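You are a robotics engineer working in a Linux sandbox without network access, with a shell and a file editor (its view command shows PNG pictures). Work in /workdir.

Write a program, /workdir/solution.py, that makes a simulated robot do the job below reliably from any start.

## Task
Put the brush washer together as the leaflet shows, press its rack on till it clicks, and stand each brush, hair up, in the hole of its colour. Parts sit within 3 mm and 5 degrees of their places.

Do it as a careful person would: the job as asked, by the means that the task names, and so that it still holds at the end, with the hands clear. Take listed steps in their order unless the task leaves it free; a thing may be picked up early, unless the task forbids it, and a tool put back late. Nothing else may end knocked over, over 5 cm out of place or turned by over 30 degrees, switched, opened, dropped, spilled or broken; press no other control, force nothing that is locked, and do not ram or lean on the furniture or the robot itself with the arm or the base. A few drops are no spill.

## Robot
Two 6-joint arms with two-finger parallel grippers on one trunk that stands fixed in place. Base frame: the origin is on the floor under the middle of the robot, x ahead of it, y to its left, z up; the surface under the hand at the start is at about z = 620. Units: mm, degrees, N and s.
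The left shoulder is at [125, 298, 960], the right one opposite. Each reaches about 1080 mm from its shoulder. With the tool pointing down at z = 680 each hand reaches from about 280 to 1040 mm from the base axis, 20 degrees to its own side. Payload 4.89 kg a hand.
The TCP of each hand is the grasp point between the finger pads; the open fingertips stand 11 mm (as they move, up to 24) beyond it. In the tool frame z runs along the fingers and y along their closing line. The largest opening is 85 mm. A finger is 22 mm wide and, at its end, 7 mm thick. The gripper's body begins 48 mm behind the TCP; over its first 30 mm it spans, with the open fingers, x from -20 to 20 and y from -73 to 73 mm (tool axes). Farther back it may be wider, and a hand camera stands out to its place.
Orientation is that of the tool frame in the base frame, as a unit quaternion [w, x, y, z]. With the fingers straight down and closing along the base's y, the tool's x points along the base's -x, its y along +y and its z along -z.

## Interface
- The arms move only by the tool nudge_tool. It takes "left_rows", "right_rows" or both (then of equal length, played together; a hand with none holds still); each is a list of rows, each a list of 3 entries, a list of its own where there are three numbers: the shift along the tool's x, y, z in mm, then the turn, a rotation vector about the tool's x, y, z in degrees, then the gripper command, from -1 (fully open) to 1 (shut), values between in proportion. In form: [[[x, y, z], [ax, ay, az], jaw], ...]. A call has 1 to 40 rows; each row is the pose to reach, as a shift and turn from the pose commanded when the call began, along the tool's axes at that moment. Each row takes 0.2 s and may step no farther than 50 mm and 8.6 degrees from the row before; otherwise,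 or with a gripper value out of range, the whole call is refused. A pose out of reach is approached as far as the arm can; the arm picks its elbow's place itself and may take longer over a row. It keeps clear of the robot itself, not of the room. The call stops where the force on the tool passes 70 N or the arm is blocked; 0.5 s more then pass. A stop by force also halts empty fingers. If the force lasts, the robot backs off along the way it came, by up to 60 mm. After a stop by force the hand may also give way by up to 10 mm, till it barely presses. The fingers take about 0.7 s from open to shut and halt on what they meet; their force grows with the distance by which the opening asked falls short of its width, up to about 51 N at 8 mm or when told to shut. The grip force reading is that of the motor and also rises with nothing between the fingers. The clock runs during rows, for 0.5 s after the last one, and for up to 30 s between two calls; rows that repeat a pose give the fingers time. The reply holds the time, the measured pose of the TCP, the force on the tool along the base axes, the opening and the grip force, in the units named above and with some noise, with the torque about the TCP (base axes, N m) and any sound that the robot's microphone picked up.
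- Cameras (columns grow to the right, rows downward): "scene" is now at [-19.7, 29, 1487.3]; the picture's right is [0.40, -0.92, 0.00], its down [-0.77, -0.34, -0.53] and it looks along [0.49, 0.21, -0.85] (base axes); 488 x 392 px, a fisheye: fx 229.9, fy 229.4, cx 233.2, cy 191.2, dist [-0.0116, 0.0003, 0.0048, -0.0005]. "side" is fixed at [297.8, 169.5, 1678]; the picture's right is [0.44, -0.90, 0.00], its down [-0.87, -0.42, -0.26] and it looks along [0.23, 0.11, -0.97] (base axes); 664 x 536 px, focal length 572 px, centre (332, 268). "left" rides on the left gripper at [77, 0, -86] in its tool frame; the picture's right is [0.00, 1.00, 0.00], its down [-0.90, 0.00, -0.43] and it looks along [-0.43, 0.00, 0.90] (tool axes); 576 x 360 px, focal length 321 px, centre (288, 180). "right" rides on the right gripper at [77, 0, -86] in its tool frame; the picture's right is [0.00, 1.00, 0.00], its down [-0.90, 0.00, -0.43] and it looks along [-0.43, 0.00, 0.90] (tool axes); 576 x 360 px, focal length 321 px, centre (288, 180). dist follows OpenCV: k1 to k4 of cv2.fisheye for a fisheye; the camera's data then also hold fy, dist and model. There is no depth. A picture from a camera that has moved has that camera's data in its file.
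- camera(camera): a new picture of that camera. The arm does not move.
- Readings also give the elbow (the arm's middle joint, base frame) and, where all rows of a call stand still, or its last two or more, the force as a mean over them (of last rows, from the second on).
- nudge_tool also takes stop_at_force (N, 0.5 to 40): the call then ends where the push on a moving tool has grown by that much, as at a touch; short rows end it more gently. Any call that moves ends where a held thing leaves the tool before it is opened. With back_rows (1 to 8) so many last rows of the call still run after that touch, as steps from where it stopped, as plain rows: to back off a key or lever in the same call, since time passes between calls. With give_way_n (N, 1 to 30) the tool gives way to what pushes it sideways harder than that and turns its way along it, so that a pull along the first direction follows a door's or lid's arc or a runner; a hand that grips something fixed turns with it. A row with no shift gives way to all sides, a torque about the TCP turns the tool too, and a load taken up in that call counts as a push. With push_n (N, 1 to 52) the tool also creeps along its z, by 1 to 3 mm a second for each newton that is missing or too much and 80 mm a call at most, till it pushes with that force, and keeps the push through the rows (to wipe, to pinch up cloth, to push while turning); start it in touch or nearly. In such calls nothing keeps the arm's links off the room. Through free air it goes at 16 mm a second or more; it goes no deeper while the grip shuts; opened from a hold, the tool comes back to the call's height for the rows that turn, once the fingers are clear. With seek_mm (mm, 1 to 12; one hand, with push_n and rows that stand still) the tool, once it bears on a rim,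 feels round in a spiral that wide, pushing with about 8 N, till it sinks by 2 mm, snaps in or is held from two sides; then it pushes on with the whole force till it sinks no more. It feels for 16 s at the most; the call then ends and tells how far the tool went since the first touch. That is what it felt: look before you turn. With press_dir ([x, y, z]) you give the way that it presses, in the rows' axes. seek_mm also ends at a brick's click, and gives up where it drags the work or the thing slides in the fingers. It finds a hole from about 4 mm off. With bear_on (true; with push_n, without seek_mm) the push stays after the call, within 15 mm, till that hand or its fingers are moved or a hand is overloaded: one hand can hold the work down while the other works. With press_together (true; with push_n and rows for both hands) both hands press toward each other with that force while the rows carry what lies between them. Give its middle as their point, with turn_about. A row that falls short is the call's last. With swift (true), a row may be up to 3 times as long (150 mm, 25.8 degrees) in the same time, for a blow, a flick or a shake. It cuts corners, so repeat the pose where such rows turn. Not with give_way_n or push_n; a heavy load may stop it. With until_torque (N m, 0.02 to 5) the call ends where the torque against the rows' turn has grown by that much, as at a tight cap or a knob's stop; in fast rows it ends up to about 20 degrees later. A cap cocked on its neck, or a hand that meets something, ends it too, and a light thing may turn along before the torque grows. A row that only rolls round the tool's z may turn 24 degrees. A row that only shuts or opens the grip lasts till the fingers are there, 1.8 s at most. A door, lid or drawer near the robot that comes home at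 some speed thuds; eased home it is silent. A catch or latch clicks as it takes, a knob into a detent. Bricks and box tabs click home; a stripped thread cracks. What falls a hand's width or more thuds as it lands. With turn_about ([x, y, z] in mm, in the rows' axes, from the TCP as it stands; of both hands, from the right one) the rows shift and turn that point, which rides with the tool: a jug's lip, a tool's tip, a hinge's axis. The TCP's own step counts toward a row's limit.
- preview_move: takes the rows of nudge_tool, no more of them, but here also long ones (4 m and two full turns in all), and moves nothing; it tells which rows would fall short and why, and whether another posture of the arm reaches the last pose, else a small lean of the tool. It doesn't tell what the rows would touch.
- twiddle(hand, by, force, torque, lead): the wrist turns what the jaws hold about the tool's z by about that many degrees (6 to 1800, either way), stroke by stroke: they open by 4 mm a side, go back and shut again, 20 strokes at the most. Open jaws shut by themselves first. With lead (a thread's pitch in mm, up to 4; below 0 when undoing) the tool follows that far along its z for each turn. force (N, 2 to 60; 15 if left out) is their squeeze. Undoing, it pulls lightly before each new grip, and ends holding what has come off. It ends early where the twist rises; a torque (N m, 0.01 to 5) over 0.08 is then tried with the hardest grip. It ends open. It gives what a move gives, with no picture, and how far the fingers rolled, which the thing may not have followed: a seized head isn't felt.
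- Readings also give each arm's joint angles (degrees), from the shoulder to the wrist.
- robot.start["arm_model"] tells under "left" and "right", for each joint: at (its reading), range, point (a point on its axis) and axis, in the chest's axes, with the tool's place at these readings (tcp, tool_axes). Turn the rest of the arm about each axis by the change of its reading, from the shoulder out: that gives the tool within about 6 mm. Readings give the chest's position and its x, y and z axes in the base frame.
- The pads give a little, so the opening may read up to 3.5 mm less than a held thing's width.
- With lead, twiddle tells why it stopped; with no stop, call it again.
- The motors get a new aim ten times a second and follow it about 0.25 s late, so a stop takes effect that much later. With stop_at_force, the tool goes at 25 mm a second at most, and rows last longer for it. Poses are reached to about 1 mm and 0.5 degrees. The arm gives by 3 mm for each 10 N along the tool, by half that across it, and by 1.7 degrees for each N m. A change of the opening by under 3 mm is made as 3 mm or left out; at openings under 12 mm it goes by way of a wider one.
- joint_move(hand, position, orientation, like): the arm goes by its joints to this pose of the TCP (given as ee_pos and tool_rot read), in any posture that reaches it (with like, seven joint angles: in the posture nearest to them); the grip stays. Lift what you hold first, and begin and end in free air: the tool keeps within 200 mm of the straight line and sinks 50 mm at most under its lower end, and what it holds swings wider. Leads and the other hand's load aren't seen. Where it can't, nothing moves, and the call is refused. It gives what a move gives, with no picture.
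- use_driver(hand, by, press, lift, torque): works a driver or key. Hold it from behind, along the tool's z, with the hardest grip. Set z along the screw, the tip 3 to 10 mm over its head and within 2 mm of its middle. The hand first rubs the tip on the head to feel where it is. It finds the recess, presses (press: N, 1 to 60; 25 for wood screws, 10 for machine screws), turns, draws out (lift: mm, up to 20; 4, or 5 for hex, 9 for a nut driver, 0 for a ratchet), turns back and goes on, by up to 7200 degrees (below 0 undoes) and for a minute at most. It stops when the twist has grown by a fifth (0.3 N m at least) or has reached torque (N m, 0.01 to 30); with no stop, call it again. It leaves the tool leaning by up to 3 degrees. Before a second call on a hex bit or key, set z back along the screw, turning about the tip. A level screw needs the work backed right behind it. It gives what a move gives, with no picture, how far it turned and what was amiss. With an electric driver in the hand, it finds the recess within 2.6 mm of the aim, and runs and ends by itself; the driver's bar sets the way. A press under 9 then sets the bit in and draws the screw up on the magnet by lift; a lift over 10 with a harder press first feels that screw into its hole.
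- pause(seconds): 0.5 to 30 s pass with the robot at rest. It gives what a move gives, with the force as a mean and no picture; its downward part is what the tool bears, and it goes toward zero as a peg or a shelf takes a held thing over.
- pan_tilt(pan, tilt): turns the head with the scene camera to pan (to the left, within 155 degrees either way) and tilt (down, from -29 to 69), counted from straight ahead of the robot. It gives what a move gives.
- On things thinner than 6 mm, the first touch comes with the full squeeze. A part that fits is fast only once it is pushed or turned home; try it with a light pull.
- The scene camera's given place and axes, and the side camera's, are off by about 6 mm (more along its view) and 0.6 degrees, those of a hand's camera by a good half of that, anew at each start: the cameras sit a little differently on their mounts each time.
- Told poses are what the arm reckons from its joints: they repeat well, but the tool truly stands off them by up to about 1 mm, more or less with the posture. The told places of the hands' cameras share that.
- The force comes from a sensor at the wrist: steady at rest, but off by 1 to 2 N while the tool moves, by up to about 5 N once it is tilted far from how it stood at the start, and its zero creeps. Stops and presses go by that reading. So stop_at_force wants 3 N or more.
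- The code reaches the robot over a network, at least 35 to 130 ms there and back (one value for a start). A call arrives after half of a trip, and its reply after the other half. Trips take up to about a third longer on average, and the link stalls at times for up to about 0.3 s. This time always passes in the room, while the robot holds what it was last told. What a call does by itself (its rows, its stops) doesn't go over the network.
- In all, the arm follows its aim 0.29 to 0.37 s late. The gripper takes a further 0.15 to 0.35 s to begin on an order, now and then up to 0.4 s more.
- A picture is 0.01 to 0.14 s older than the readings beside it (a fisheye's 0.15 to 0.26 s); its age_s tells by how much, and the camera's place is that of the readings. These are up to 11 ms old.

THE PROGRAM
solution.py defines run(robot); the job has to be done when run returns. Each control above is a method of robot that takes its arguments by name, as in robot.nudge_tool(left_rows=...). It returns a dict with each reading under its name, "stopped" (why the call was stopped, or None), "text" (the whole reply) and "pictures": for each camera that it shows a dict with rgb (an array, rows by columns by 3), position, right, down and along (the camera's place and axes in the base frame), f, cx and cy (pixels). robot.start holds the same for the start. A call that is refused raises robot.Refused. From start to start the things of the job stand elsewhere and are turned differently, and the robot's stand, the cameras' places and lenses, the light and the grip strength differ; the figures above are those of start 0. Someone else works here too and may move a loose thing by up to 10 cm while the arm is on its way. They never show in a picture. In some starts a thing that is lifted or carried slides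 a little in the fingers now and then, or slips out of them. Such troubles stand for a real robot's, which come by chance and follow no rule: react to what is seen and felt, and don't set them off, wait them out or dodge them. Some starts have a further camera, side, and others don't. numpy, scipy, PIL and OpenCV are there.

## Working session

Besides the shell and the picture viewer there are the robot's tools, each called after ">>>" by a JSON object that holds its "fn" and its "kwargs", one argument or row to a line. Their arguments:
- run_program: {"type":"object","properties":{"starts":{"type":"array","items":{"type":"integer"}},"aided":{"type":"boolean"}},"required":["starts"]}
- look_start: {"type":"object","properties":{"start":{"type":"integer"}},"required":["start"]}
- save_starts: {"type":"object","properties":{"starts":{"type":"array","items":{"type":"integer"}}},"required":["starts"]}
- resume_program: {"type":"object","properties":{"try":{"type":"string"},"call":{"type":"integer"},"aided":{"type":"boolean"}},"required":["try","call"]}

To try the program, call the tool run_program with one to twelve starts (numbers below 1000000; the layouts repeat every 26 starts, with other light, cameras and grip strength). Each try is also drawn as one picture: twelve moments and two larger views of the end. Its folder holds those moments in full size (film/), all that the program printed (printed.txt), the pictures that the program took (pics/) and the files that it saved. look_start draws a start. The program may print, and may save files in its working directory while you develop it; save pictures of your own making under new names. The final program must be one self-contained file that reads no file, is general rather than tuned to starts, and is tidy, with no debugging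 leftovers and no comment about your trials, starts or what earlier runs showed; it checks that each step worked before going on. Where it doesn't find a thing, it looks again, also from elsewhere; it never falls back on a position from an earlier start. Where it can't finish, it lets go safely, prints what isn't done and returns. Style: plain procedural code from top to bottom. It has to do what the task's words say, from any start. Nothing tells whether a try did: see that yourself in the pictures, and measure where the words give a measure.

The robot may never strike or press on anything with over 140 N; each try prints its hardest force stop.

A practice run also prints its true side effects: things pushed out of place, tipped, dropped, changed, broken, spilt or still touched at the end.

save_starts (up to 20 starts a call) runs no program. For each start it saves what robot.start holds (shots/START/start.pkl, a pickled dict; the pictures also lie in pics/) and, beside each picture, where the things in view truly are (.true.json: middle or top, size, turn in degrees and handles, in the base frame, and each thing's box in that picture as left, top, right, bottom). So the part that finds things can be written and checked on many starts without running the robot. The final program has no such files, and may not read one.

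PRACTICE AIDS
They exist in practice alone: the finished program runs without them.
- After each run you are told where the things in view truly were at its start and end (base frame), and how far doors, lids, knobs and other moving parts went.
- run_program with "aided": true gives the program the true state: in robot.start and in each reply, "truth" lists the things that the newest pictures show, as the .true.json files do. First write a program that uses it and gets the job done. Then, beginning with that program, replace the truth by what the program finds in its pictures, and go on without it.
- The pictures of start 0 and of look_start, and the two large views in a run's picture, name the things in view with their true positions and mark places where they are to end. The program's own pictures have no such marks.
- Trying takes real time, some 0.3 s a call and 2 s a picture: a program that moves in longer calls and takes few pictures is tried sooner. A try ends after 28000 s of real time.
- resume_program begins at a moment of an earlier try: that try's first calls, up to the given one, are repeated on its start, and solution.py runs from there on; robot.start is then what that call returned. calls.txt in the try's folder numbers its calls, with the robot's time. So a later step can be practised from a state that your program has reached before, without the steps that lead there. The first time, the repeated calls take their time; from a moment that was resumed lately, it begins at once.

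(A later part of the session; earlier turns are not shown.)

```bash
cd /workdir; cat dev/p3_see.py
```

```text
from p2_arm import *
# ---------------------------------------------------------------- pictures

HUES = {'grey': [(0, 0)], 'wood': [(0.155, -0.21)], 'red': [(0.9, -0.12)], 'yellow': [(0.21, -1.1)],
        'blue': [(-0.3, 0.42), (-0.13, 0.22)], 'teal': [(-0.8, -0.03), (-0.36, 0)],
        'green': [(-0.55, -0.5), (-0.32, -0.3)]}   # the log of red and of blue over green, in light and in shade
LOOSE, WIDE = (5, 5, 6, 4, 4, 5), (6, 6, 9, 9, 9, 7)   # how far a pose may be off, in mm and degrees
TILTS = [turn(y=pitch) @ turn(x=roll) for pitch in (0, -25, 25) for roll in range(-90, 270, 20)]
AIM = 18   # the middle of what the fingers leave free of a picture lies this far off the tool's z


def told_eye(picture):
    T = shift(*picture['position'])
    T[:3, :3] = Rotation.from_matrix(np.c_[picture['right'], picture['down'], picture['along']]).as_matrix()
    return T


def colour_cast(camera, hues):
    """The tint that best lays grey and wood on the two commonest hues in all of a camera's pictures."""
    counts = np.histogram2d(*hues.T, bins=120, range=[[-0.6, 0.6]] * 2)[0]
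    state.hue_counts[camera] = state.hue_counts.get(camera, 0) + counts
    common = np.log(cv2.GaussianBlur(state.hue_counts[camera], (0, 0), 3) + 1)
    tints = np.array(list(itertools.product(np.arange(-0.2, 0.21, 0.01), repeat=2)))
    scores = sum(sample(common, (tints + HUES[colour])[:, ::-1] * 100 + 59.5) for colour in ('grey', 'wood'))
    return tints[np.argmax(scores - 25 * (tints ** 2).sum(1))]


def view_of(camera, picture):
    """A picture as a pinhole would see it, with the colour of each pixel and the robot as it stood."""
    rgb = picture['rgb']
    lens = np.array([[picture['f'], 0, picture['cx'] - 0.5], [0, picture.get('fy', picture['f']), picture['cy'] - 0.5],
                     [0, 0, 1]])
    if 'dist' in picture:
        model = cv2.fisheye if picture.get('model') == 'fisheye' else cv2
        straight = np.array([[picture['f'], 0, 400], [0, picture['f'], 300], [0, 0, 1]])
        maps = model.initUndistortRectifyMap(lens, picture['dist'], np.eye(3), straight, (800, 600), cv2.CV_32FC1)
        rgb, lens = cv2.remap(rgb, *maps, cv2.INTER_LINEAR), straight
    rgb = cv2.GaussianBlur(rgb.astype(np.float32), (0, 0), 0.6)
    view = SimpleNamespace(camera=camera, holder=tool(camera) if camera in HANDS else told_eye(picture), lens=lens,
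                           rgb=rgb, size=np.array(rgb.shape[1::-1]))
    arms = np.concatenate([arm_now(hand, loaded=False) for hand in HANDS])
    view.arms = arms[np.linalg.norm(arms[:, :3] - eye(view)[:3, 3], axis=1) > arms[:, 3] + 25]
    view.robot = robot_mask(view)
    logs = np.log(cv2.GaussianBlur(rgb, (0, 0), 0.6) + 8)
    hue = logs[..., ::2] - logs[..., 1:2]
    hue -= colour_cast(camera, hue[(rgb.min(-1) > 30) & (rgb.max(-1) < 240) & (view.robot == 0)])
    misses = [np.min([((hue - np.float32(h)) ** 2).sum(-1) for h in shades], axis=0) for shades in HUES.values()]
    nearest = np.argmin(misses, axis=0)
    view.colour = {name: np.uint8(nearest == k) for k, name in enumerate(HUES)}
    return view


def snap(camera):
    return view_of(camera, state.robot.camera(camera=camera)['pictures'][camera])


def eye(view):
    return view.holder @ state.mounts.get(view.camera, np.eye(4))


def project(view, points):
    p = apply(inv(eye(view)), points) @ view.lens.T
    return p[..., :2] / np.maximum(p[..., 2:], 1)


def on_plane(view, pixels, height):
    """Where the rays of these pixels meet a level plane."""
    C = eye(view)
    rays = (np.asarray(pixels) - view.lens[:2, 2]) / view.lens.diagonal()[:2] @ C[:3, :2].T + C[:3, 2]
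    return C[:3, 3] + rays * (height - C[2, 3]) / np.minimum(rays[..., 2:], -1e-3)


def sample(image, pixels):
    flat = pixels.reshape(len(pixels), -1, 2).astype(np.float32)
    how = cv2.INTER_CUBIC if image.ndim == 3 else cv2.INTER_LINEAR
    return cv2.remap(image.astype(np.float32), flat, None, how).reshape(pixels.shape[:-1] + image.shape[2:])


def silhouette(view, groups):
    """The pixels that convex bodies cover, each given by points."""
    mask = np.zeros(view.rgb.shape[:2], np.uint8)
    for pixels, depth in zip(project(view, groups), apply(inv(eye(view)), groups)[..., 2]):
        if (depth > 10).any():
            cv2.fillConvexPoly(mask, cv2.convexHull(np.int32(pixels[depth > 10] * 8)), 1, shift=3)
    return mask


def robot_mask(view):
    around = unit(lattice(np.array([box(-1, 1, -1, 1, -1, 1)]), 4))
    arms = view.arms[:, None, :3] + (view.arms[:, 3, None, None] + 5) * around
    return silhouette(view, arms) | silhouette(view, apply(state.chest, lattice(TRUNK[:1], 9)))


def things(without):
    """The name and pose of each part that has been seen, whether it is held or not."""
    held = {load[0]: tool(hand) @ load[1] for hand, load in state.held.items() if load}
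    return {name: T for name, T in {**state.places, **held}.items() if name != without}


def screens(without):
    """The boxes that can hide a part."""
    solids = [(T, SHAPES[name]) for name, T in things(without).items()]
    return solids + [(state.chest, TRUNK[:1])] + (leaflet_solids() if state.leaflet is not None else [])


def in_sight(points, origin, solids, balls=np.zeros((0, 4)), slack=3.0):
    """Which points can be seen from the origin. What lies within the slack of a point does not hide it."""
    rays, lengths = unit(origin - points), np.linalg.norm(origin - points, axis=1)[:, None]
    along = rays @ (balls[:, :3] - origin).T
    missed = ((balls[:, :3] - origin) ** 2).sum(1) - along ** 2 > (balls[:, 3] + 1) ** 2
    free = (missed | (along > 0) | (-along > lengths)).all(1)
    for T, boxes in solids:
        steps = (rays @ T[:3, :3] + 1e-9)[:, None, None]
        reach = (boxes + [[0.03], [-0.03]] - apply(inv(T), points)[:, None, None]) / steps
        enter, leave = reach.min(2).max(-1), reach.max(2).min(-1)
        free &= ~((leave > np.maximum(enter, slack)) & (enter < lengths)).any(1)
    return free


# ---------------------------------------------------------------- fitting a part's edges to pictures

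def edge_clues(name, T, view, reach):
    """For each edge in sight: its place, its pull per mm, its weight, and the steps in the picture beside it."""
    C = eye(view)
    pieces = apply(T, edges(name, apply(inv(T), C[:3, 3])))
    ends = project(view, pieces)
    keep = (apply(inv(C), pieces)[..., 2].min(1) > 20) & ((ends > 3) & (ends < view.size - 4)).all((1, 2))
    pieces = pieces[keep & (np.linalg.norm(ends[:, 1] - ends[:, 0], axis=1) > 2.5)]
    probes = (np.array([[0.85, 0.15], [0.15, 0.85]]) @ pieces).reshape(-1, 3)
    seen = in_sight(probes, C[:3, 3], screens(name), view.arms)
    if name not in BRUSHES:
        seen &= in_sight(probes, C[:3, 3], [(T, SHAPES[name])], slack=0)
    pieces = pieces[seen.reshape(-1, 2).all(1)]
    if len(pieces) < 3:
        return None
    ends, places = project(view, pieces), pieces.mean(1)
    mid, span = ends.mean(1), ends[:, 1] - ends[:, 0]
    normal = unit(span[:, ::-1] * [-1, 1])
    across = np.arange(-reach - 2, reach + 2.1, 0.5)
    spots = (mid[:, None, None] + span[:, None, None] * np.linspace(-0.35, 0.35, 5)[:, None, None]
             + normal[:, None, None] * across[:, None])
    profile, coloured = sample(view.rgb, spots).mean(1), sample(view.colour[COLOURS[name]], spots).mean(1)
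    slope = np.linalg.norm(profile[:, 2:] - profile[:, :-2], axis=-1)
    before, here, after = slope[:, 2:-4], slope[:, 3:-3], slope[:, 4:-2]
    noise = 2 + 0.025 * profile[:, 4:-4].mean(-1)
    strength = (here >= before) * (here >= after) * here ** 2 / (here ** 2 + noise ** 2)
    cover = silhouette(view, apply(T, lumps(name)))
    for side, share in ((-2, coloured[:, :-8]), (2, coloured[:, 8:])):
        inside = sample(cover, mid + side * normal)[:, None]
        strength *= inside * (0.15 + 0.85 * share) + (1 - inside) * (1 - 0.5 * share)
    offsets = across[4:-4] + np.clip(0.25 * (before - after) / np.minimum(before - 2 * here + after, -1e-6), -0.3, 0.3)
    best = np.argsort(-strength, axis=1)[:, :2 + int(reach) // 5]
    local = apply(inv(C), places)
    pull = np.c_[normal, -(normal * local[:, :2]).sum(1) / local[:, 2]] * view.lens[0, 0] / local[:, 2:] @ C[:3, :3].T
    weights = np.clip(np.linalg.norm(span, axis=1) / 14, 0.4, 1)
    return places, pull, weights, np.take_along_axis(offsets, best, 1), np.take_along_axis(strength, best, 1)


def leverage(frame, places, pull):
    """How many pixels each edge moves for each mm and each degree of a motion in this frame."""
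    pull = pull @ frame[:3, :3]
    return np.c_[pull, np.radians(np.cross(apply(inv(frame), places), pull))]


def likeliest(J, weights, offsets, strengths, mean, spread, blur, starts):
    """The motion that lays most edges on steps in the picture, sought from several starts with a shrinking blur."""
    x = np.r_[np.zeros((1, len(mean))), state.random.normal(mean, spread, (starts, len(mean)))]
    for sigma in np.geomspace(blur, 0.6, 7):
        shares = strengths * np.exp(-0.5 * ((offsets - (x @ J.T)[..., None]) / sigma) ** 2)
        total = shares.sum(-1) + 0.08
        scale = weights / total / sigma ** 2
        normal = (scale * shares.sum(-1))[:, None] * J.T @ J + np.diag(spread ** -2.0)
        x = np.linalg.solve(normal, ((scale * (shares * offsets).sum(-1)) @ J + mean / spread ** 2)[..., None])[..., 0]
    return x[np.argmax(np.log(total) @ weights - 0.5 * (((x - mean) / spread) ** 2).sum(1))]


def fit(name, T, views, spread, frame=None, calibrate=False):
    """Fits a part's pose to pictures. The spread tells how far it may be off, along and about the frame's axes.

    Gives the pose, the views shifted to agree on it, the share of the edges that were found and their weight.
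    It can refine the camera's mount too.
    """
    frame = level(T @ shift(*middle(name))) if frame is None else frame
    spread = np.r_[spread, np.repeat([2.5, 0.4] if calibrate else [1e-3, 1e-3], 3),
                   np.full(3 * len(views), 0.4 if len(views) > 1 else 1e-3)]
    x, first, hand = np.zeros(len(spread)), T, views[0].camera
    mount, views = state.mounts[hand], [SimpleNamespace(**vars(view)) for view in views]
    holders = [view.holder for view in views]
    nearest = min(np.linalg.norm(eye(view)[:3, 3] - centre(name, T)) for view in views)
    doubt = (spread[:3].max() + spread[3:6].max() + spread[6]) * views[0].lens[0, 0] / nearest
    for reach, starts in ((int(np.clip(2 * doubt, 4, 30)), 40), (int(np.clip(doubt / 2, 3, 8)), 8), (3, 0), (2, 0)):
        rows = []
        for k, view in enumerate(views):
            clues = edge_clues(name, T, view, reach)
            if clues:
                own = np.kron(np.eye(len(views))[k], -clues[1])
                J = np.c_[leverage(frame @ pose(x[:6]), *clues[:2]), -leverage(eye(view), *clues[:2]), own]
                rows.append((J, *clues[2:]))
        if not rows:
            return SimpleNamespace(pose=first, views=views, share=0.0, weight=0.0, merit=0.0)
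        J, weights, offsets, strengths = map(np.concatenate, zip(*rows))
        step = likeliest(J, weights, offsets, strengths, -x, spread, max(reach / 5, 0.8), starts)
        x += step
        T = frame @ pose(x[:6]) @ inv(frame) @ first
        state.mounts[hand] = mount @ pose(x[6:12] * calibrate)
        for view, holder, error in zip(views, holders, x[12:].reshape(-1, 3)):
            view.holder = shift(*error) @ holder
    hits = (np.minimum(strengths / 0.3, 1) * (np.abs(offsets - (J @ step)[:, None]) < 1)).max(1)
    show(name, T, views, hits @ weights / weights.sum(), weights.sum(), x) #DEV
    return SimpleNamespace(pose=T, views=views, share=hits @ weights / weights.sum(), weight=weights.sum(),
                           merit=(hits - 0.5) @ weights)


# ---------------------------------------------------------------- finding things in pictures

def marks(boxes, count, colour, weight):
    """Points that should show a colour, or, with a weight below zero, should not."""
    return np.unique(lattice(np.array(boxes), count).reshape(-1, 3), axis=0), colour, weight


def scan(views, expected, frame, span):
    """The level pose near a frame at which the points of a thing best show their colours, and how well (0 to 1)."""
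    terms = [(view, points, weight, cv2.GaussianBlur((2.0 * view.colour[colour] - 1) * (1 - view.robot), (0, 0), 1.5))
             for view in views for points, colour, weight in expected]
    tries = state.random.uniform(-1, 1, (8000, 3)) * span
    for narrow in (0.08, 0.04, 0.02, 0.01, 0.005):
        cos, sin = np.cos(np.radians(tries[:, 2:])), np.sin(np.radians(tries[:, 2:]))
        scores = 0
        for view, points, weight, image in terms:
            x, y, z = points.T
            moved = np.stack([tries[:, :1] + cos * x - sin * y, tries[:, 1:2] + sin * x + cos * y, z + 0 * cos], -1)
            scores += weight * sample(image, project(view, apply(frame, moved))).mean(1)
        best = tries[np.argsort(-scores)[:30]]
        tries = np.r_[best, state.random.normal(np.repeat(best, 20, axis=0), narrow * np.array(span))]
    quality = scores.max() / sum(abs(weight) for _, _, weight in expected)
    return frame @ shift(*best[0, :2]) @ turn(z=best[0, 2]), quality


def scan_for_board(view):
    """A grey basin on a wooden table, with no wood to the table's sides."""
    top, sides = -BOARD_THICKNESS, (-1, 1)
    expected = [marks([box(-100, 42, -100, 100, 20, 68)], 4, 'grey', 2),
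                marks([box(-195, 495, s * 400, s * 492, top, top) for s in sides], 4, 'wood', 2),
                marks([box(-90, 10, s * 135, s * 160, 40, 40) for s in sides], 3, 'wood', 1),
                marks([box(-195, -115, -120, 120, 0, 0), box(130, 170, -120, 120, 0, 0)], 4, 'wood', 1),
                marks([box(-100, 495, s * 508, s * 550, top, top) for s in sides], 4, 'wood', -2)]
    return scan([view], expected, shift(550, 0, TABLE_TOP + BOARD_THICKNESS), (400, 700, 80))


def scan_for_leaflet(views):
    """A grey sheet that leans back, with wood before it and beside it."""
    lean, half = np.degrees(np.arctan2(LEAFLET_DEPTH / 2, LEAFLET_HEIGHT)), LEAFLET_WIDTH / 2
    face = shift(x=-LEAFLET_DEPTH / 2) @ turn(y=lean)
    expected = [marks([box(0, 0, 4 - half, half - 4, 3, 12), box(0, 0, 4 - half, half - 4, 30, 110)], 5, 'grey', 2),
                marks([box(0, 0, s * (half + 4), s * (half + 20), 0, 110) for s in (-1, 1)], 3, 'wood', 1),
                marks([box(-12, -3, -half, half, 0, 0)], 5, 'wood', 1)]
    expected = [(apply(face, points), colour, weight) for points, colour, weight in expected]
    return scan(views, expected, state.board @ shift(300, 0, -BOARD_THICKNESS), (80, 220, 20))


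def patches_of(name, view):
    """The pixels where a part could show, and the numbered patches of its colour among them."""
    covered, grey = view.robot.copy(), COLOURS[name] == 'grey'
    for T, boxes in screens(name):
        if grey or boxes is not SHAPES['basin']:
            covered |= silhouette(view, apply(T, lattice(boxes, 9 if boxes.max() > 200 else 2)))
    ground = apply(inv(state.board), on_plane(view, np.dstack(np.meshgrid(*map(np.arange, view.size))), TABLE_TOP))
    margin = -6 if grey else 100
    on_table = ((ground[..., :2] > BOARD[1, 0, :2] - margin) & (ground[..., :2] < BOARD[1, 1, :2] + margin)).all(-1)
    free = np.uint8(on_table) * (1 - cv2.dilate(covered, np.ones((5, 5))))
    coloured = cv2.morphologyEx(view.colour[COLOURS[name]] * free, cv2.MORPH_OPEN, np.ones((3, 3)))
    return free, cv2.connectedComponents(coloured)[1]


def slide_onto(name, T, view, free, patch, span):
    """Shifts a pose over the table to where its silhouette overlaps a patch most. Gives the overlap too."""
    cover = silhouette(view, apply(T, lumps(name)))
    u, v, w, h = cv2.boundingRect(cover)
    if w * h == 0:
        return 0.0, T
    window = (w + 2 * span, h + 2 * span), (u + (w - 1) / 2, v + (h - 1) / 2)
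    both, shown = (cv2.matchTemplate(cv2.getRectSubPix(layer, *window), np.float32(cover[v:v + h, u:u + w]),
                                     cv2.TM_CCORR) for layer in (patch, free))
    _, overlap, _, offset = cv2.minMaxLoc(both / (0.7 * shown + 0.3 * cover.sum() + patch.sum() - both))
    here = centre(name, T)
    return overlap, shift(*on_plane(view, project(view, here) + offset - span, here[2]) - here) @ T


def search(name, view, attitudes):
    """Poses on the board whose silhouette fits a patch of the part's colour, each with its overlap, the best first."""
    free, labels = patches_of(name, view)
    labels[[0, -1]], labels[:, [0, -1]], free[[0, -1]], free[:, [0, -1]] = 0, 0, 0, 0
    areas, free, found = np.bincount(labels.ravel()), np.float32(free), []
    floor = shift(z=state.board[2, 3] + (RAIL_HEIGHT / 2 if name in BRUSHES else -2))
    poses = [floor @ turn(z=yaw) @ T for T in [resting(name, A) for A in attitudes] for yaw in range(0, 360, 10)]
    for k in [k for k in 1 + np.argsort(-areas[1:])[:4] if areas[k] > 150]:
        patch, pixel = np.float32(labels == k), np.argwhere(labels == k).mean(0)[::-1]
        placed = [shift(*on_plane(view, pixel, centre(name, T)[2])[:2]) @ T for T in poses]
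        ranked = sorted((slide_onto(name, T, view, free, patch, 30) for T in placed), key=lambda entry: -entry[0])
        for n, (_, T) in enumerate(ranked[:8 + len(attitudes) // 2]):
            if all(apart(T, U)[1] > 25 for _, U in ranked[:n]):
                about = shift(*centre(name, T))
                found.append(max((slide_onto(name, about @ turn(z=yaw) @ inv(about) @ T, view, free, patch, 20)
                                  for yaw in range(-8, 9, 2)), key=lambda entry: entry[0]))
    return sorted(found, key=lambda entry: -entry[0])


def tumbled(name, views):
    """Poses of any tilt that suit the last view, each raised along its line of sight to suit the other views."""
    def coloured(T):
        covers = [(silhouette(view, apply(T, lumps(name))), view.colour[COLOURS[name]]) for view in views[:-1]]
        return sum((cover & colour).sum() / (cover.sum() + 1) for cover, colour in covers)

    poses = []
    for _, T in search(name, views[-1], RESTS[name] + TILTS[:18 if name in BRUSHES else None])[:14]:
        ray = eye(views[-1])[:3, 3] - centre(name, T)
        poses.append(max((shift(*ray * rise / ray[2]) @ T for rise in (6, 0, *range(12, 85, 6))), key=coloured))
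    return poses


def shown_share(name, T, view):
    """The share of a part's outline box that is in the picture and that nothing known covers."""
    pixels = project(view, apply(T, lumps(name).reshape(-1, 3)))
    cover = silhouette(view, apply(T, lumps(name)))
    in_frame = ((pixels > -12) & (pixels < view.size + 12)).all()
    return in_frame * (cover * patches_of(name, view)[0]).sum() / max(cover.sum(), 1)


def ring_match(T, views):
    """How many of the rack's rings show their colour where this pose puts them, less those that do not."""
    total = 0.0
    for view, (colour, x) in itertools.product(views, RINGS.items()):
        points, origin = apply(T, circle([x, 0, RACK_TOP + 0.1], 9)[:, 0]), eye(view)[:3, 3]
        pixels = project(view, points)
        seen = in_sight(points, origin, screens('rack'), view.arms) & ((pixels > 0) & (pixels < view.size)).all(1)
        if unit(origin - points[0]) @ T[:3, 2] > 0.2:
            total += np.mean(seen * (1.5 * sample(view.colour[colour], pixels) - 0.5))
    return total


def lookalikes(name, T):
    """The pose, and the half turns of it that may be mistaken for it."""
    halves = {'long divider': 'z', 'scrub plate': 'z', 'rack': 'xyz', 'comb': '', 'short divider': '', 'basin': ''}
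    about = shift(z=HANDLE[-1, 0] / 2) if name in BRUSHES else shift(*middle(name) * [0, 0, 1])
    return [T] + [T @ about @ turn(**{axis: 180}) @ inv(about) for axis in halves.get(name, 'y')]


def best_fit(name, poses, views, spread):
    fits = [fit(name, T, views, spread) for T in poses]
    if name == 'rack':
        for result in fits:
            result.merit += 10 * ring_match(result.pose, views)
    return max(fits, key=lambda result: result.merit)


def fit_anyhow(name, views):
    """Fits a part that may lie in any way. None if nothing in the pictures looks like it."""
    poses = tumbled(name, views)
    return best_fit(name, lookalikes(name, best_fit(name, poses, views, WIDE).pose), views, LOOSE) if poses else None


def spot(names, view):
    """Notes the places of those of the parts that a picture shows nearly whole."""
    found = [(overlap, name, T) for name in names for overlap, T in search(name, view, RESTS[name]) if overlap > 0.55]
    log('spot', [(name[:3], round(overlap, 2)) for overlap, name, _ in found]) #DEV
    for overlap, name, T in sorted(found, key=lambda entry: -entry[0]):
        if name not in state.places and shown_share(name, T, view) > 0.7:
            rivals = [U for rival, same, U in found if same == name and rival > overlap - 0.08
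                      and np.linalg.norm(centre(name, U) - centre(name, T)) < 45]
            result = best_fit(name, rivals, [view], LOOSE)
            if result.share > 0.55:
                state.places[name] = result.pose
    for name in names:
        result = fit_anyhow(name, [view]) if name in state.last_seen and name not in state.places else None
        if result and result.share > 0.65 and shown_share(name, result.pose, view) > 0.4:
            state.places[name] = result.pose


def forget(name):
    """Notes that a part is not where it was thought to be."""
    state.last_seen[name] = centre(name, state.places.pop(name))


def recheck(names, view):
    """Looks anew for those of the parts that a picture should show well and does not."""
    shown = [name for name in names if name in state.places and shown_share(name, state.places[name], view) > 0.8]
    moved = [name for name in shown if fit(name, state.places[name], [view], (2, 2, 2, 1, 1, 1)).share < 0.5]
    for name in moved:
        forget(name)
    spot(moved, view)
```

```bash
cd /workdir; cat dev/p4_look.py
```

```text
from p3_see import *
# ---------------------------------------------------------------- looking

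def cheapest(options, extra, patience=40):
    """Yields options, the cheapest first. Their extra cost is worked out for at most so many possible ones ahead."""
    waiting = []
    for n, (cost, option) in enumerate(sorted(options, key=lambda entry: entry[0]) + [(np.inf, None)]):
        while waiting and (waiting[0][0] <= cost or len(waiting) >= patience):
            yield heapq.heappop(waiting)[::2]
        total = np.inf if option is None else cost + extra(option)
        if total < np.inf:
            heapq.heappush(waiting, (total, n, option))


def strain(hand, q):
    """A cost that grows as a joint nears the end of its range."""
    return 3 / (np.abs(q - state.ranges[hand]).min() + 2)


def neighbour_of(hand):
    """Balls over the other arm as it will stand: where it is while it holds something, or else at home."""
    return arm_now(other(hand)) if state.held[other(hand)] else state.parked[other(hand)]


def make_room(hand):
    if not state.held[other(hand)]:
        go_home(other(hand))


def look(hands, points, distance, elevation, shun=(), name=None, keep_out=()):
    """Takes a picture of some points with one of the hands, if possible not along the directions to shun.

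    Gives None if there is no place to take it from.
    """
    target, world, solids = points.mean(0), surroundings(), screens(name)
    neighbours = {hand: neighbour_of(hand) for hand in hands}
    options = []
    for heading, steeper in itertools.product(range(0, 360, 15), (0, 14, -14, -26, 28)):
        gaze = shift(*target) @ turn(z=heading) @ turn(y=elevation + steeper - 90) @ DOWN
        alike = sum(max(side @ turn(z=heading)[:3, 0] + 0.3, 0) ** 2 for side in shun)
        for hand, farther in itertools.product(hands, (0, 60, 140, 220, 280, 340, 420)):
            T = gaze @ shift(z=-distance - farther) @ turn(y=AIM) @ shift(*-state.mounts[hand][:3, 3])
            q = solve(hand, T)
            if q is not None:
                cost = np.abs(q - joints(hand)).mean() / 40 + abs(steeper) / 20 + farther / 60 + 3 * alike
                options.append((cost + strain(hand, q) + (not is_home(other(hand))), (hand, T, q)))

    def hindrance(option):
        hand, T, q = option
        if clearance(hand, q, width(hand), state.held[hand], world, np.concatenate([neighbours[hand], *keep_out])) < 22:
            return np.inf
        arms = np.concatenate([neighbours[hand][neighbours[hand][:, 3] > 2], *arm_balls(hand, q, OPEN)[:3]])
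        return 6 * (1 - in_sight(points, (T @ state.mounts[hand])[:3, 3], solids, arms).mean())

    for _, (hand, T, _) in itertools.islice(cheapest(options, hindrance, 100), 6):
        make_room(hand)
        if travel(hand, T):
            rest()
            log('look', hand, name, round(np.linalg.norm((T @ state.mounts[hand])[:3, 3] - target))) #DEV
            return snap(hand)
    return None


def headings(views, target):
    return [unit((target - eye(view)[:3, 3]) * [1, 1, 0]) for view in views]


def points_on(name):
    """Some points of a part where it now is, spread around its middle."""
    T, points = things(None)[name], part_balls(name)[:, :3]
    points = apply(T, points[::len(points) // 25 + 1])
    return points - points.mean(0) + centre(name, T)


def look_at(hands, name, earlier=(), distance=240, elevation=60, shun=()):
    """Takes a picture of a part, from another side than the earlier ones."""
    points = points_on(name)
    view = look(hands, points, distance, elevation, [*headings(earlier, points.mean(0)), *shun], name)
    if view is None:
        raise Trouble(f'there was no place from which to see the {name}')
    return view


def move_washer(change):
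    """Notes a change in the pose of the basin. What has been fitted to it goes along."""
    for name in ['basin'] + state.done:
        state.places[name] = change @ state.places[name]


def refit_washer(name, views):
    """Notes where the washer stands by one of its parts in the first view. Gives the views shifted to agree on that."""
    result = fit(name, state.places[name], views, (3, 3, 1, 0.2, 0.2, 1))
    if result.share < 0.6:
        state.washer_lost = True
        raise Trouble(f'the {name} was not where it had been')
    back = views[0].holder @ inv(result.views[0].holder)
    move_washer(back @ result.pose @ inv(state.places[name]))
    for view in result.views:
        view.holder = back @ view.holder
    return result.views


def find_board():
    """Finds the table with the head's camera, turning the head until it shows."""
    view = view_of('scene', state.robot.start['pictures']['scene'])
    for pan in (0, 40, -40, 80, -80, None):
        state.board, quality = scan_for_board(view)
        log('board', twist(state.board), float(quality)) #DEV
        if quality > 0.45:
            return view
        if pan is not None:
            note(state.robot.pan_tilt(pan=pan, tilt=55))
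            rest(1)
            view = snap('scene')
    raise Trouble('the table with the basin was not found')


def find_basin(hands):
    """Looks for the basin about where it was last seen."""
    last, views = state.places['basin'], []
    for _ in range(4):
        views.append(look_at(hands, 'basin', views, distance=400, elevation=72))
        fitted = {name: state.places.pop(name) for name in ['basin'] + state.done}
        spot(['basin'], views[-1])
        found = state.places.get('basin')
        state.places.update(fitted)
        if found is not None:
            state.washer_lost = False
            return move_washer(shift(z=last[2, 3] - found[2, 3]) @ level(found) @ inv(last))
    raise Trouble('the basin was not found')


def calibrate(hand, doubt):
    """Works out how a hand's camera sits on its mount, from pictures of the basin taken from several sides.

    The doubt tells by about how many mm the basin's place may be off.
    """
    views, told = [], state.mounts[hand]
    for _ in range(6):
        views.append(look_at([hand], 'basin', views, distance=280, elevation=68))
        if len(views) >= 3:
            spread = np.array([1, 1, 0.4, 0.04, 0.04, 0.3]) * doubt
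            rough = fit('basin', state.places['basin'], views, spread, calibrate=True)
            result = fit('basin', rough.pose, views, spread / 2, calibrate=True)
            if result.share > 0.7:
                move_washer(result.pose @ inv(state.places['basin']))
                return views
            state.mounts[hand] = told
    raise Trouble(f'the pictures of the {hand} camera did not agree')


def survey(names):
    """Looks over the table, patch by patch and from changing sides, until these parts have been seen."""
    patches = [(0, 300), (0, -300), (150, -330), (150, 330), (-90, 300), (-90, -300), (0, 0), (170, 0)]
    for name in set(names) & set(state.last_seen) - set(things(None)):
        here = tuple(apply(inv(state.board), state.last_seen[name])[:2])
        patches = sorted(patches + [here], key=lambda patch: np.hypot(*np.subtract(patch, here)))
    views, state.searching = {patch: [] for patch in patches}, True
    for x, y in patches * 2:
        missing = [name for name in STEPS if name not in things(None)]
        if not set(missing) & set(names):
            break
        points = apply(state.board, lattice(np.array([box(x - 90, x + 90, y - 130, y + 130, 90, 90)]), 3)[0])
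        view = look(HANDS, points, 400, 72, headings(views[x, y], points.mean(0)))
        if view:
            views[x, y].append(view)
            spot(missing, view)
    state.searching = False


def inspect(name):
    """Looks closely at a part from two sides or more, to know its pose and which way round it lies."""
    views = []
    for _ in range(7):
        if name not in state.places:
            survey([name])
        if name not in state.places:
            break
        T, hands = state.places[name], [views[0].camera] if views else HANDS
        facing = [1.5 * T[:3, 2], 0.4 * T[:3, 0], -0.4 * T[:3, 0]] if name == 'rack' else []
        views.append(look_at(hands, name, views, shun=facing))
        recheck([loose for loose in STEPS if loose not in state.done + [name]], views[-1])
        result = best_fit(name, lookalikes(name, T), views, LOOSE)
        if result.share < 0.85:
            result = max(filter(None, (result, fit_anyhow(name, views))), key=lambda result: result.merit)
        log('inspect', name, len(views), float(result.share), twist(inv(state.board) @ result.pose)) #DEV
        state.places[name] = result.pose
        if result.share < 0.65:
            forget(name)
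            views = []
        elif len(views) > (2 if result.share < 0.8 or name == 'rack' and ring_match(result.pose, views) < 1.5 else 1):
            return
    raise Trouble(f'the {name} could not be made out')


def get_bearings():
    """Finds the table, a place for each arm to wait, the true mounts of the cameras, the leaflet and the parts."""
    scene = find_board()
    state.places['basin'] = state.board
    find_basin(['right'])
    state.board = level(state.places['basin'])
    for hand in ('right', 'left'):
        choose_home(hand)
        go_home(hand)
    log('homes', *state.homes.values(), state.ranges['left'][1]) #DEV
    near, far = sorted(HANDS, key=lambda hand: (state.backward[hand] or state.ranges[hand][1, 1] <= 0,
                                                apart(state.shoulders[hand], state.board)[0]))
    views = calibrate(near, 5) + calibrate(far, 0.5)
    state.board = level(state.places['basin'])
    front = look(HANDS, apply(state.board, [[210, y, 30] for y in (-200, 0, 200)]), 480, 55)
    state.leaflet = scan_for_leaflet([view for view in (scene, front, *views) if view])[0]
    log('leaflet', twist(inv(state.board) @ state.leaflet)) #DEV
    survey(STEPS)
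```

```bash
cd /workdir; cat dev/p5_job.py
```

```text
from p4_look import *
# ---------------------------------------------------------------- choosing grips

PINCHES = {   # a point that the fingertips reach past, the axis along which they close, the width there, and a cost
    'long divider': [((x, 0, z), 'y', 4, cost) for x in (-35, 35) for z, cost in ((45, 0), (60, 1))]
                    + [((x, 0, z), 'x', 30, 1) for x in (-35, 35) for z in (71, 75)],
    'short divider': [((x, 0, z), 'y', 4, cost) for x, z, cost in ((0, 45, 0), (0, 60, 1), (-28, 40, 1), (28, 40, 1))]
                     + [((0, 0, z), 'x', 30, 1) for z in (71, 75)],
    'scrub plate': [((0, 26.4, z), axis, span, cost + (z - 45) / 15) for z in (45, 55, 65)
                    for axis, span, cost in (('y', 6, 0), ('x', 28, 0.5))]
                   + [((x, y, 3), 'z', 6, 2) for x in (-50, 50) for y in (-30, 30)],
    'comb': [((x, 0, 13), 'y', 8, abs(x) / 40) for x in (-55, -35, -18, 0, 18, 35, 55)]
            + [((x, 0, 15), 'z', 30, abs(x) / 100) for x in (-64, -18, 0, 18, 64)],
    'rack': [((x, 0, z), 'y', 34, abs(x) / 30 + (z - 35) / 15) for x in (-45, -25, 0, 25, 45) for z in (35, 48)]
            + [((x, 0, 31), 'z', 62, abs(x) / 50) for x in (-52, -26, 0, 26, 52)],
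    **{name: [((0, 0, z), 'y', 10.5, abs(z - 110) / 30) for z in (80, 95, 110, 125)] for name in BRUSHES}}
ENTRY = {'long divider': 65, 'short divider': 65, 'scrub plate': 65, 'comb': 11, 'rack': 7,
         **dict.fromkeys(BRUSHES, RACK_TOP - HOLE_FLOOR)}   # how high over its seat a part begins to go in
STANDS = {'scrub plate': UPRIGHT, 'comb': ON_END, 'rack': UPRIGHT + ON_END}   # for taking a new grip
STANDOFF, HOVER = 50, 40
ROOM_TO_LET_GO = 9
WORST = 25   # the highest cost of a move that is still made


def pad_contact(name, G, span):
    """The area in which a pad meets a part, for a tool pose in the part's frame."""
    tip, areas = fingertip(span), []
    x, z = (grid.ravel() for grid in np.meshgrid(np.arange(-10.25, 11, 1.5), np.arange(tip - 0.75, tip - 37, -1.5)))
    for side in (-1, 1):
        points = apply(G, np.c_[x, np.full_like(x, side * (span / 2 - 0.7)), z])[:, None]
        areas.append(((points > SHAPES[name][:, 0]) & (points < SHAPES[name][:, 1])).all(2).any(1).sum() * 1.5 ** 2)
    return min(areas)


@lru_cache(None)
def grips(name):
    """The ways to hold a part: the tool's pose in the part's frame, the width, the opening on approach, a cost."""
    axes, found = {'x': turn(z=90), 'y': np.eye(4), 'z': turn(x=90)}, []
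    reaches = [(0, 16), (0, 11), (0, 7), (0, 3.5)] + [(corner, depth) for corner in (-11, 11) for depth in (12, 6, 2)]
    for (point, axis, span, cost), angle, (corner, depth) in itertools.product(PINCHES[name], range(0, 360, 9), reaches):
        G = shift(*point) @ axes[axis] @ DOWN @ turn(y=angle) @ shift(corner, 0, depth - fingertip(span))
        area = pad_contact(name, G, span)
        if area > 6 and (corner == 0 or angle % 90):
            cost += (16 - depth) / 6 + abs(corner) / 7 + max(45 / np.sqrt(area) - 3, 0)
            for flipped, room in itertools.product((G, G @ turn(z=180)), (18, 9)):
                overhang = max(apply(inv(flipped), lattice(SHAPES[name]))[..., 0].max() - 65, 0)
                found.append(SimpleNamespace(pose=flipped, width=span, opening=min(span + room, OPEN),
                                             cost=cost + (room < 18) / 2 + overhang / 50))
    return found


def slant(T):
    """How far a tool pose is from pointing straight down."""
    return np.degrees(np.arccos(np.clip(-T[2, 2], -1, 1)))


def leaning(T):
    """A cost for a tool pose that does not point straight down."""
    return (slant(T) / 35) ** 2 if slant(T) < 62 and abs(T[2, 1]) < 0.7 else np.inf


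def tightness(hand, checks):
    """A cost for little room around the arm. Each check is a tool pose, an opening, a load and the surroundings."""
    cost = 0
    for T, opening, load, world in checks:
        q = solve(hand, T)
        gap = clearance(hand, q, opening, load, world, state.parked[other(hand)])
        if gap < 0.3:
            return np.inf
        cost = max(cost, 3 / gap + strain(hand, q))
    return cost


def placing_cost(hand, name, grip, T, rise, full, bare):
    """The cost of lowering a part to a pose and letting go. The surroundings are given with and without it there."""
    P, opening = T @ grip.pose, min(grip.width + ROOM_TO_LET_GO, OPEN)
    checks = [(P @ shift(z=-back), opening, None, full) for back in (0, STANDOFF / 2, STANDOFF)]
    return tightness(hand, checks + [(shift(z=rise) @ P, grip.width, (name, inv(grip.pose)), bare)])


def seats(name):
    """The poses in which a part may end, each with a cost."""
    if name in BRUSHES:
        hole = state.places['rack'] @ shift(BRUSHES[name], 0, HOLE_FLOOR)
        return [(hole @ turn(z=90 + roll), 0 if roll % 180 == 0 else 4) for roll in range(0, 360, 30)]
    return [(state.places['basin'] @ SEATS[name] @ turn(z=roll), 0) for roll in (0, 180)[:1 + (name in REVERSIBLE)]]


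def seat_planner(name):
    """Gives a function that tells, for a hand and a grip, the cost of its best seat and that seat's number."""
    options, bare, known = seats(name), surroundings(without=[name]), {}
    worlds = [surroundings(more={name: seat}) for seat, _ in options]

    def best_seat(hand, grip):
        key = hand, grip.pose.tobytes()
        if key not in known:
            costs = [(cost, n) for n, (seat, cost) in enumerate(options) if slant(seat @ grip.pose) < 75]
            known[key] = next(cheapest(costs, lambda n: placing_cost(
                hand, name, grip, options[n][0], ENTRY[name] + HOVER, worlds[n], bare)), (np.inf, None))
        return known[key]

    return best_seat


def pick_options(name, T, attitudes, onward, patience):
    """Yields the cost, the hand and the grip of the ways to pick up a part at a pose.

    It is to be set down in one of the attitudes, at a cost that the onward function tells.
    """
    full, bare = surroundings(more={name: T}), surroundings(without=[name])
    waiting = {hand: 0 if is_home(other(hand)) else 0.3 for hand in HANDS}
    costs = [(grip.cost + leaning(T @ grip.pose) + min(leaning(A @ grip.pose) for A in attitudes), grip)
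             for grip in grips(name) if T[2, :3] @ grip.pose[:3, 2] < 0]
    options = [(cost + waiting[hand], (hand, grip)) for cost, grip in costs if cost < WORST for hand in HANDS]

    def extra(option):
        hand, grip = option
        P = T @ grip.pose
        checks = [(P @ shift(z=-back), grip.opening, None, full) for back in (0, STANDOFF / 2, STANDOFF)]
        checks += [(shift(z=rise) @ P, grip.width, None, bare) for rise in (0, STANDOFF)]
        cost = tightness(hand, checks)
        return cost if cost == np.inf else cost + onward(hand, grip)[0]

    return cheapest(options, extra, patience)


def free_places(name, attitudes):
    """Poses in which a part can rest on the board or the table, near where it is and near the basin, with costs."""
    here, bare, spots, found = centre(name, things(None)[name]), surroundings(without=[name]), [], []
    for x, y in itertools.product(range(-125, 451, 25), range(-450, 451, 25)):
        on_board = (np.abs([x, y]) < BOARD[0, 1, :2]).all()
        F = state.board @ shift(x, y, 0 if on_board else -BOARD_THICKNESS)
        low, high = (gap_to_things(carry(F, np.array([[0, 0, z, 0]])), bare) for z in (25, 90))
        if low > 24:
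            detour = np.linalg.norm(F[:2, 3] - here[:2]) / 200 + np.hypot(x, y) / 400
            spots.append((detour + (90 - high) / 20 + (not on_board), on_board, F))
    for cost, on_board, F in sorted(spots, key=lambda entry: entry[0])[:90:3]:
        for attitude, yaw in itertools.product(attitudes, range(0, 360, 30)):
            T = F @ turn(z=yaw) @ resting(name, attitude)
            corners = apply(inv(state.board) @ T, lattice(SHAPES[name]))[..., :2]
            low, high = BOARD[0 if on_board else 1, :, :2]
            if ((corners > low + 6) & (corners < high - 6)).all():
                found.append((cost, T))
    return [(cost, T) for cost, T in found if gap_to_things(carry(shift(z=12) @ T, part_balls(name)), bare) > 9]


def stand_planner(name, attitudes, onward):
    """Gives a function that tells, for a hand and a grip, the cost of a good place to set a part down, and that pose."""
    places, bare, known = free_places(name, attitudes), surroundings(without=[name]), {}

    def best_stand(hand, grip):
        def extra(n):
            T = places[n][1]
            if solve(hand, T @ grip.pose) is None:
                return np.inf
            cost = placing_cost(hand, name, grip, T, HOVER, surroundings(more={name: T}), bare)
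            if cost < np.inf and n not in known:
                known[n] = onward(T)
            return cost + known.get(n, 0)

        options = sorted((cost, n) for n, (cost, T) in enumerate(places) if slant(T @ grip.pose) < 70)
        cost, n = next(cheapest(options[:150], extra, 6), (np.inf, None))
        return cost, None if n is None else places[n][1]

    return best_stand


def regrip_planner(name, best_seat):
    """Plans where to stand a part so that it can be taken anew and put in its place."""
    return stand_planner(name, STANDS[name], lambda T: next(pick_options(name, T, UPRIGHT, best_seat, 6), [np.inf])[0])


def ways_to_pick(name):
    """Yields a few ways to pick up a part: first those that take it straight to its place."""
    T, best_seat = state.places[name], seat_planner(name)
    yield from itertools.islice(pick_options(name, T, UPRIGHT, best_seat, 40), 4)
    if name in STANDS:
        yield from itertools.islice(pick_options(name, T, STANDS[name], regrip_planner(name, best_seat), 8), 4)


# ---------------------------------------------------------------- taking and letting go

def holder_of(name):
    return next((hand for hand, load in state.held.items() if load and load[0] == name), None)


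def grip_of(hand):
    return SimpleNamespace(pose=inv(state.held[hand][1]), width=state.spans[hand])


def take(hand, name, grip):
    """Comes up to a part, looks once more, grips it and lifts it. False if the hand cannot get there."""
    go_home(other(hand))
    set_fingers(hand, grip.opening)
    if not travel(hand, state.places[name] @ grip.pose @ shift(z=-STANDOFF)):
        return False
    rest()
    result = fit(name, state.places[name], [snap(hand)], (1.5, 1.5, 1, 0.5, 0.5, 0.7))
    if result.share < 0.6 and result.weight > 4:
        raise Trouble(f'the {name} was no longer where it had been')
    goal, stroke = result.pose @ grip.pose, fingertip(grip.width) - fingertip(grip.opening)
    on_floor = gap_to_things(carry(goal, hand_balls(round(grip.width))), surroundings(without=[name])) < 1.8
    if not move(hand, goal @ shift(z=-STANDOFF)) and not move(hand, goal @ shift(z=-4), 5, stop_at_force=6):
        if move(hand, goal @ shift(z=on_floor * (stroke + 3)), 0.7, stop_at_force=4):
            move(hand, tool(hand) @ shift(z=-stroke - 0.5))
        log('arrived', twist(inv(goal) @ tool(hand))) #DEV
        if apart(tool(hand), goal)[0] < stroke + 4:
            set_fingers(hand, 0)
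    if abs(width(hand) - grip.width + 0.5) > 2.5 or state.opening[hand]:
        set_fingers(hand, grip.opening)
        move(hand, goal @ shift(z=-STANDOFF))
        raise Trouble(f'the {name} was not gripped')
    error = twist(inv(goal) @ tool(hand)) * [1, 0, 1, 0, 1, 0]
    state.held[hand], state.spans[hand] = (name, inv(grip.pose @ pose(error))), width(hand)
    del state.places[name]
    stopped = move(hand, shift(z=STANDOFF) @ state.aim[hand], 5, stop_at_force=30)
    if stopped:
        raise Trouble(f'the {name} could not be lifted: {stopped}')
    return True


def let_go(hand):
    """Takes the push off, opens the fingers a little and draws them back."""
    name, H = state.held[hand]
    move(hand, tool(hand))
    state.places[name], state.held[hand] = tool(hand) @ H, None
    set_fingers(hand, min(state.spans[hand] + ROOM_TO_LET_GO, OPEN))
    move(hand, state.aim[hand] @ shift(z=-STANDOFF), 8)


def fetch(name):
    """Picks a part up, if possible so that it can go straight to its place."""
    for cost, (hand, grip) in ways_to_pick(name):
        log('pick', name, hand, float(cost), twist(grip.pose), grip.opening) #DEV
        if take(hand, name, grip):
            return
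    raise Trouble(f'there was no way to pick up the {name}')


def post_watcher(hand, poses):
    """Has the other hand look at a held part from the side, clear of these tool poses. Gives the cameras that see it."""
    name, flat = state.held[hand][0], np.cross(tool(hand)[:3, 1], [0, 0, 1])
    angles = [q for q in (solve(hand, T) for T in poses) if q is not None]
    keep_out = [np.concatenate(arm_balls(hand, q, width(hand) + ROOM_TO_LET_GO)) for q in angles]
    points = np.r_[points_on(name), points_on(name) - [0, 0, 30]]
    seen = look([other(hand)], points, 270, 38, [0.7 * flat, -0.7 * flat], name, keep_out)
    return [hand, other(hand)] if seen else [hand]


def check_hold(hand, views):
    """Sees how a part lies between the fingers, where it can slide and turn. The hand's own view comes first."""
    name, H = state.held[hand]
    frame = views[0].holder
    result = fit(name, frame @ H, views, (1.5, 0.4, 1.5, 0.3, 1, 0.3), frame)
    if result.share < 0.88:
        down = -frame[2, :3] * [1, 0, 1]
        slid = [frame @ shift(*sag * down) @ turn(y=angle) @ H for sag in (0, 12, 24) for angle in (0, -15, 15, -30, 30)]
        wide = max((fit(name, T, views, (6, 0.7, 6, 0.4, 6, 0.4), frame) for T in slid), key=lambda result: result.merit)
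        result = wide if wide.share > result.share + 0.05 else result
    if result.share < 0.6:
        raise Trouble(f'the {name} could not be made out in the hand')
    if name == 'rack':
        result.pose = max(lookalikes(name, result.pose), key=lambda T: ring_match(T, views))
    state.held[hand] = name, inv(result.views[0].holder) @ result.pose
    log('hold', name, twist(state.held[hand][1] @ inv(H))) #DEV


def set_down(hand, T):
    """Lowers a held part to a resting pose until it touches, and lets go."""
    name = state.held[hand][0]

    def over(height):
        return shift(z=height) @ T @ inv(state.held[hand][1])

    make_room(hand)
    if not travel(hand, over(HOVER)):
        raise Trouble(f'the {name} could not be brought to a free place')
    rest()
    check_hold(hand, [snap(hand)])
    if not move(hand, over(HOVER)) and not move(hand, over(5), 5, stop_at_force=5):
        move(hand, over(-12), 0.7, stop_at_force=4)
    log('stood', twist(inv(T) @ tool(hand) @ state.held[hand][1])) #DEV
    let_go(hand)


def put_aside(hand):
    """Sets a held part down at a free place, turned as it is held."""
    name = state.held[hand][0]
    attitude = things(None)[name] @ shift(*-middle(name))
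    attitude[:3, 3] = 0
    T = stand_planner(name, [attitude], lambda T: 0)(hand, grip_of(hand))[1]
    if T is None:
        raise Trouble(f'there was no free place for the {name}')
    set_down(hand, T)


# ---------------------------------------------------------------- putting parts in

def is_seated(name):
    """Whether a part was last seen in its place. A brush may lean in its hole, and the rack may still need pressing."""
    if name not in state.places:
        return False
    errors = [twist(inv(seat) @ state.places[name]) for seat, _ in seats(name)]
    log('seated?', name, min(errors, key=np.linalg.norm)) #DEV
    if name in BRUSHES:
        butt, lean = errors[0][:3], slant(state.places[name] @ DOWN)
        return np.hypot(*butt[:2]) < 6 and butt[2] < 6 and lean < 8
    return any((np.abs(error) < (2.7, 2.7, 4.5 if name == 'rack' else 2.7, 4, 4, 4)).all() for error in errors)


def put_in(hand, name, number):
    base, entry = 'rack' if name in BRUSHES else 'basin', ENTRY[name]

    def seat():
        return seats(name)[number][0]

    def over(height):
        return seat() @ shift(z=height) @ inv(state.held[hand][1])

    def offset():
        return twist(inv(seat()) @ tool(hand) @ state.held[hand][1])

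    def lower(height, step, limit):
        return move(hand, shift(z=height - offset()[2]) @ state.aim[hand], step, stop_at_force=limit)

    def watch():
        rest()
        check_hold(hand, refit_washer(base, [snap(camera) for camera in cameras]))
        log('offset', offset()) #DEV

    go_home(other(hand))
    if not travel(hand, over(entry + HOVER)):
        raise Trouble(f'the {name} could not be brought over its place')
    cameras = post_watcher(hand, [over(entry), over(0), over(0) @ shift(z=-STANDOFF)])
    watch()
    for _ in range(4):
        if move(hand, over(max(entry + 6, offset()[2]))) or move(hand, over(entry + 6), 5, stop_at_force=6):
            raise Trouble(f'the {name} touched something over its place')
        watch()
        if np.abs(offset() - [0, 0, entry + 6, 0, 0, 0]).max() < 2.5:
            break
    move(hand, over(entry + 3), 1, stop_at_force=4)
    log('offset', offset()) #DEV
    if move(hand, over(entry - 4), 0.7, stop_at_force=4) and offset()[2] > entry - 3:
        log('entry', offset()) #DEV
        nudge(hand, [state.aim[hand]] * 2, push_n=8, seek_mm=3, press_dir=(-tool(hand)[2, :3]).tolist())
        log('sought', offset()) #DEV
    if offset()[2] > 4:
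        lower(3, 4, 10)
    log('down', offset()) #DEV
    lower(-4, 0.7, 6)
    log('seated', offset()) #DEV
    if offset()[2] > 3:
        watch()
    if offset()[2] > 4:
        raise Trouble(f'the {name} did not go in')
    let_go(hand)
    rest()
    result = fit(name, seat(), refit_washer(base, [snap(camera) for camera in cameras]), (2, 2, 4, 2, 2, 2))
    if result.share > 0.6:
        state.places[name] = result.pose
    else:
        inspect(name)


def press_rack():
    """Presses on the middle of the rack with shut fingers until it clicks."""
    top, world = state.places['rack'] @ shift(z=RACK_TOP), surroundings()
    options = [(lean / 10 + (not is_home(other(hand))) + abs(yaw % 180 - 90) / 90,
                (hand, top @ turn(z=yaw) @ DOWN @ turn(y=lean * side) @ shift(z=-fingertip(0))))
               for hand in HANDS for yaw in range(0, 360, 90) for lean in (0, 8, 16) for side in (-1, 1)]
    ways_in = cheapest(options, lambda way: tightness(way[0], [(shift(z=up) @ way[1], 0, None, world) for up in (10, 40)]))
    for _, (hand, T) in itertools.islice(ways_in, 4):
        go_home(other(hand))
        set_fingers(hand, 0)
        if travel(hand, shift(z=30) @ T):
            move(hand, shift(z=-5) @ T, 2, stop_at_force=5)
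            log('touch', twist(inv(T) @ tool(hand))) #DEV
            for push in (15, 30, 42, 52):
                if not state.clicked:
                    nudge(hand, [state.aim[hand]] * 10, push_n=push, press_dir=(-tool(hand)[2, :3]).tolist())
                    log('pressed', twist(inv(T) @ tool(hand))) #DEV
            move(hand, shift(z=30) @ T, 5)
            break
    if not state.clicked:
        raise Trouble('the rack did not click')
    state.places['rack'] = seats('rack')[0][0]


def advance(name):
    """Takes a part one stage on: into the hand, to a place for a new grip, or into its seat."""
    hand = holder_of(name)
    if not hand:
        inspect(name)
        if not is_seated(name):
            survey([loose for loose in STEPS if loose in state.last_seen])
            fetch(name)
        return
    if name == 'rack':
        check_hold(hand, [snap(hand)])
    best_seat = seat_planner(name)
    cost, number = best_seat(hand, grip_of(hand))
    if cost < WORST:
        return put_in(hand, name, number)
    cost, T = regrip_planner(name, best_seat)(hand, grip_of(hand)) if name in STANDS else (cost, None)
    if T is None:
        return put_aside(hand)
    log('stand', name, float(cost), twist(inv(state.board) @ T)) #DEV
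    set_down(hand, T)


def recover(name, troubles):
    """Gets the hands clear after a trouble. A part that keeps giving trouble is set down to be gripped anew."""
    for hand in HANDS:
        state.aim[hand] = tool(hand)
        rise(hand)
    if state.washer_lost:
        find_basin(HANDS)
    if holder_of(name) and troubles % 3 == 0:
        put_aside(holder_of(name))


def fit_part(name):
    """Works on a part until it has been seen in its place, starting over from where things are after a trouble."""
    troubles, upset = 0, False
    for _ in range(30):
        try:
            if upset:
                recover(name, troubles)
            upset = False
            if not is_seated(name):
                advance(name)
            elif name == 'rack' and not state.clicked:
                press_rack()
            else:
                return state.done.append(name)
        except (Trouble, state.robot.Refused) as trouble:
            print(f'Trying again, since {trouble}.')
            log('TROUBLE', trouble) #DEV
            troubles, upset = troubles + 1, True
            if troubles == 10:
                break
    raise Trouble(f'the {name} could not be put in its place')


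# ---------------------------------------------------------------- the job

def begin(robot):
    start = robot.start
    state.robot, state.reading, state.random = robot, start, np.random.default_rng(0)
    state.chest = shift(*start['chest position'])
    state.shoulders = {hand: state.chest @ shift(*start['arm_model'][hand]['point'][0]) for hand in HANDS}
    state.ranges = {hand: JOINT_RANGE.copy() for hand in HANDS}
    state.homes = {hand: joints(hand) for hand in HANDS}
    state.parked = {hand: np.concatenate(arm_balls(hand, joints(hand), OPEN)) for hand in HANDS}
    state.backward = {hand: reaches_backward(joints(hand)) for hand in HANDS}
    state.mounts = {hand: inv(tool(hand)) @ told_eye(start['pictures'][hand]) for hand in HANDS}
    state.aim = {hand: tool(hand) for hand in HANDS}
    state.opening, state.held, state.spans = dict.fromkeys(HANDS, OPEN), dict.fromkeys(HANDS), {}
    state.places, state.last_seen, state.done, state.hue_counts, state.leaflet = {}, {}, [], {}, None
    state.searching, state.washer_lost, state.clicked = True, False, False


def run(robot):
    robot = counted(robot) #DEV
    begin(robot)
    try:
        get_bearings()
        for name in STEPS:
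            log('=====', name) #DEV
            state.clicked = False
            fit_part(name)
        for hand in HANDS:
            go_home(hand)
    except Trouble as trouble:
        print('Not done:', trouble)
```

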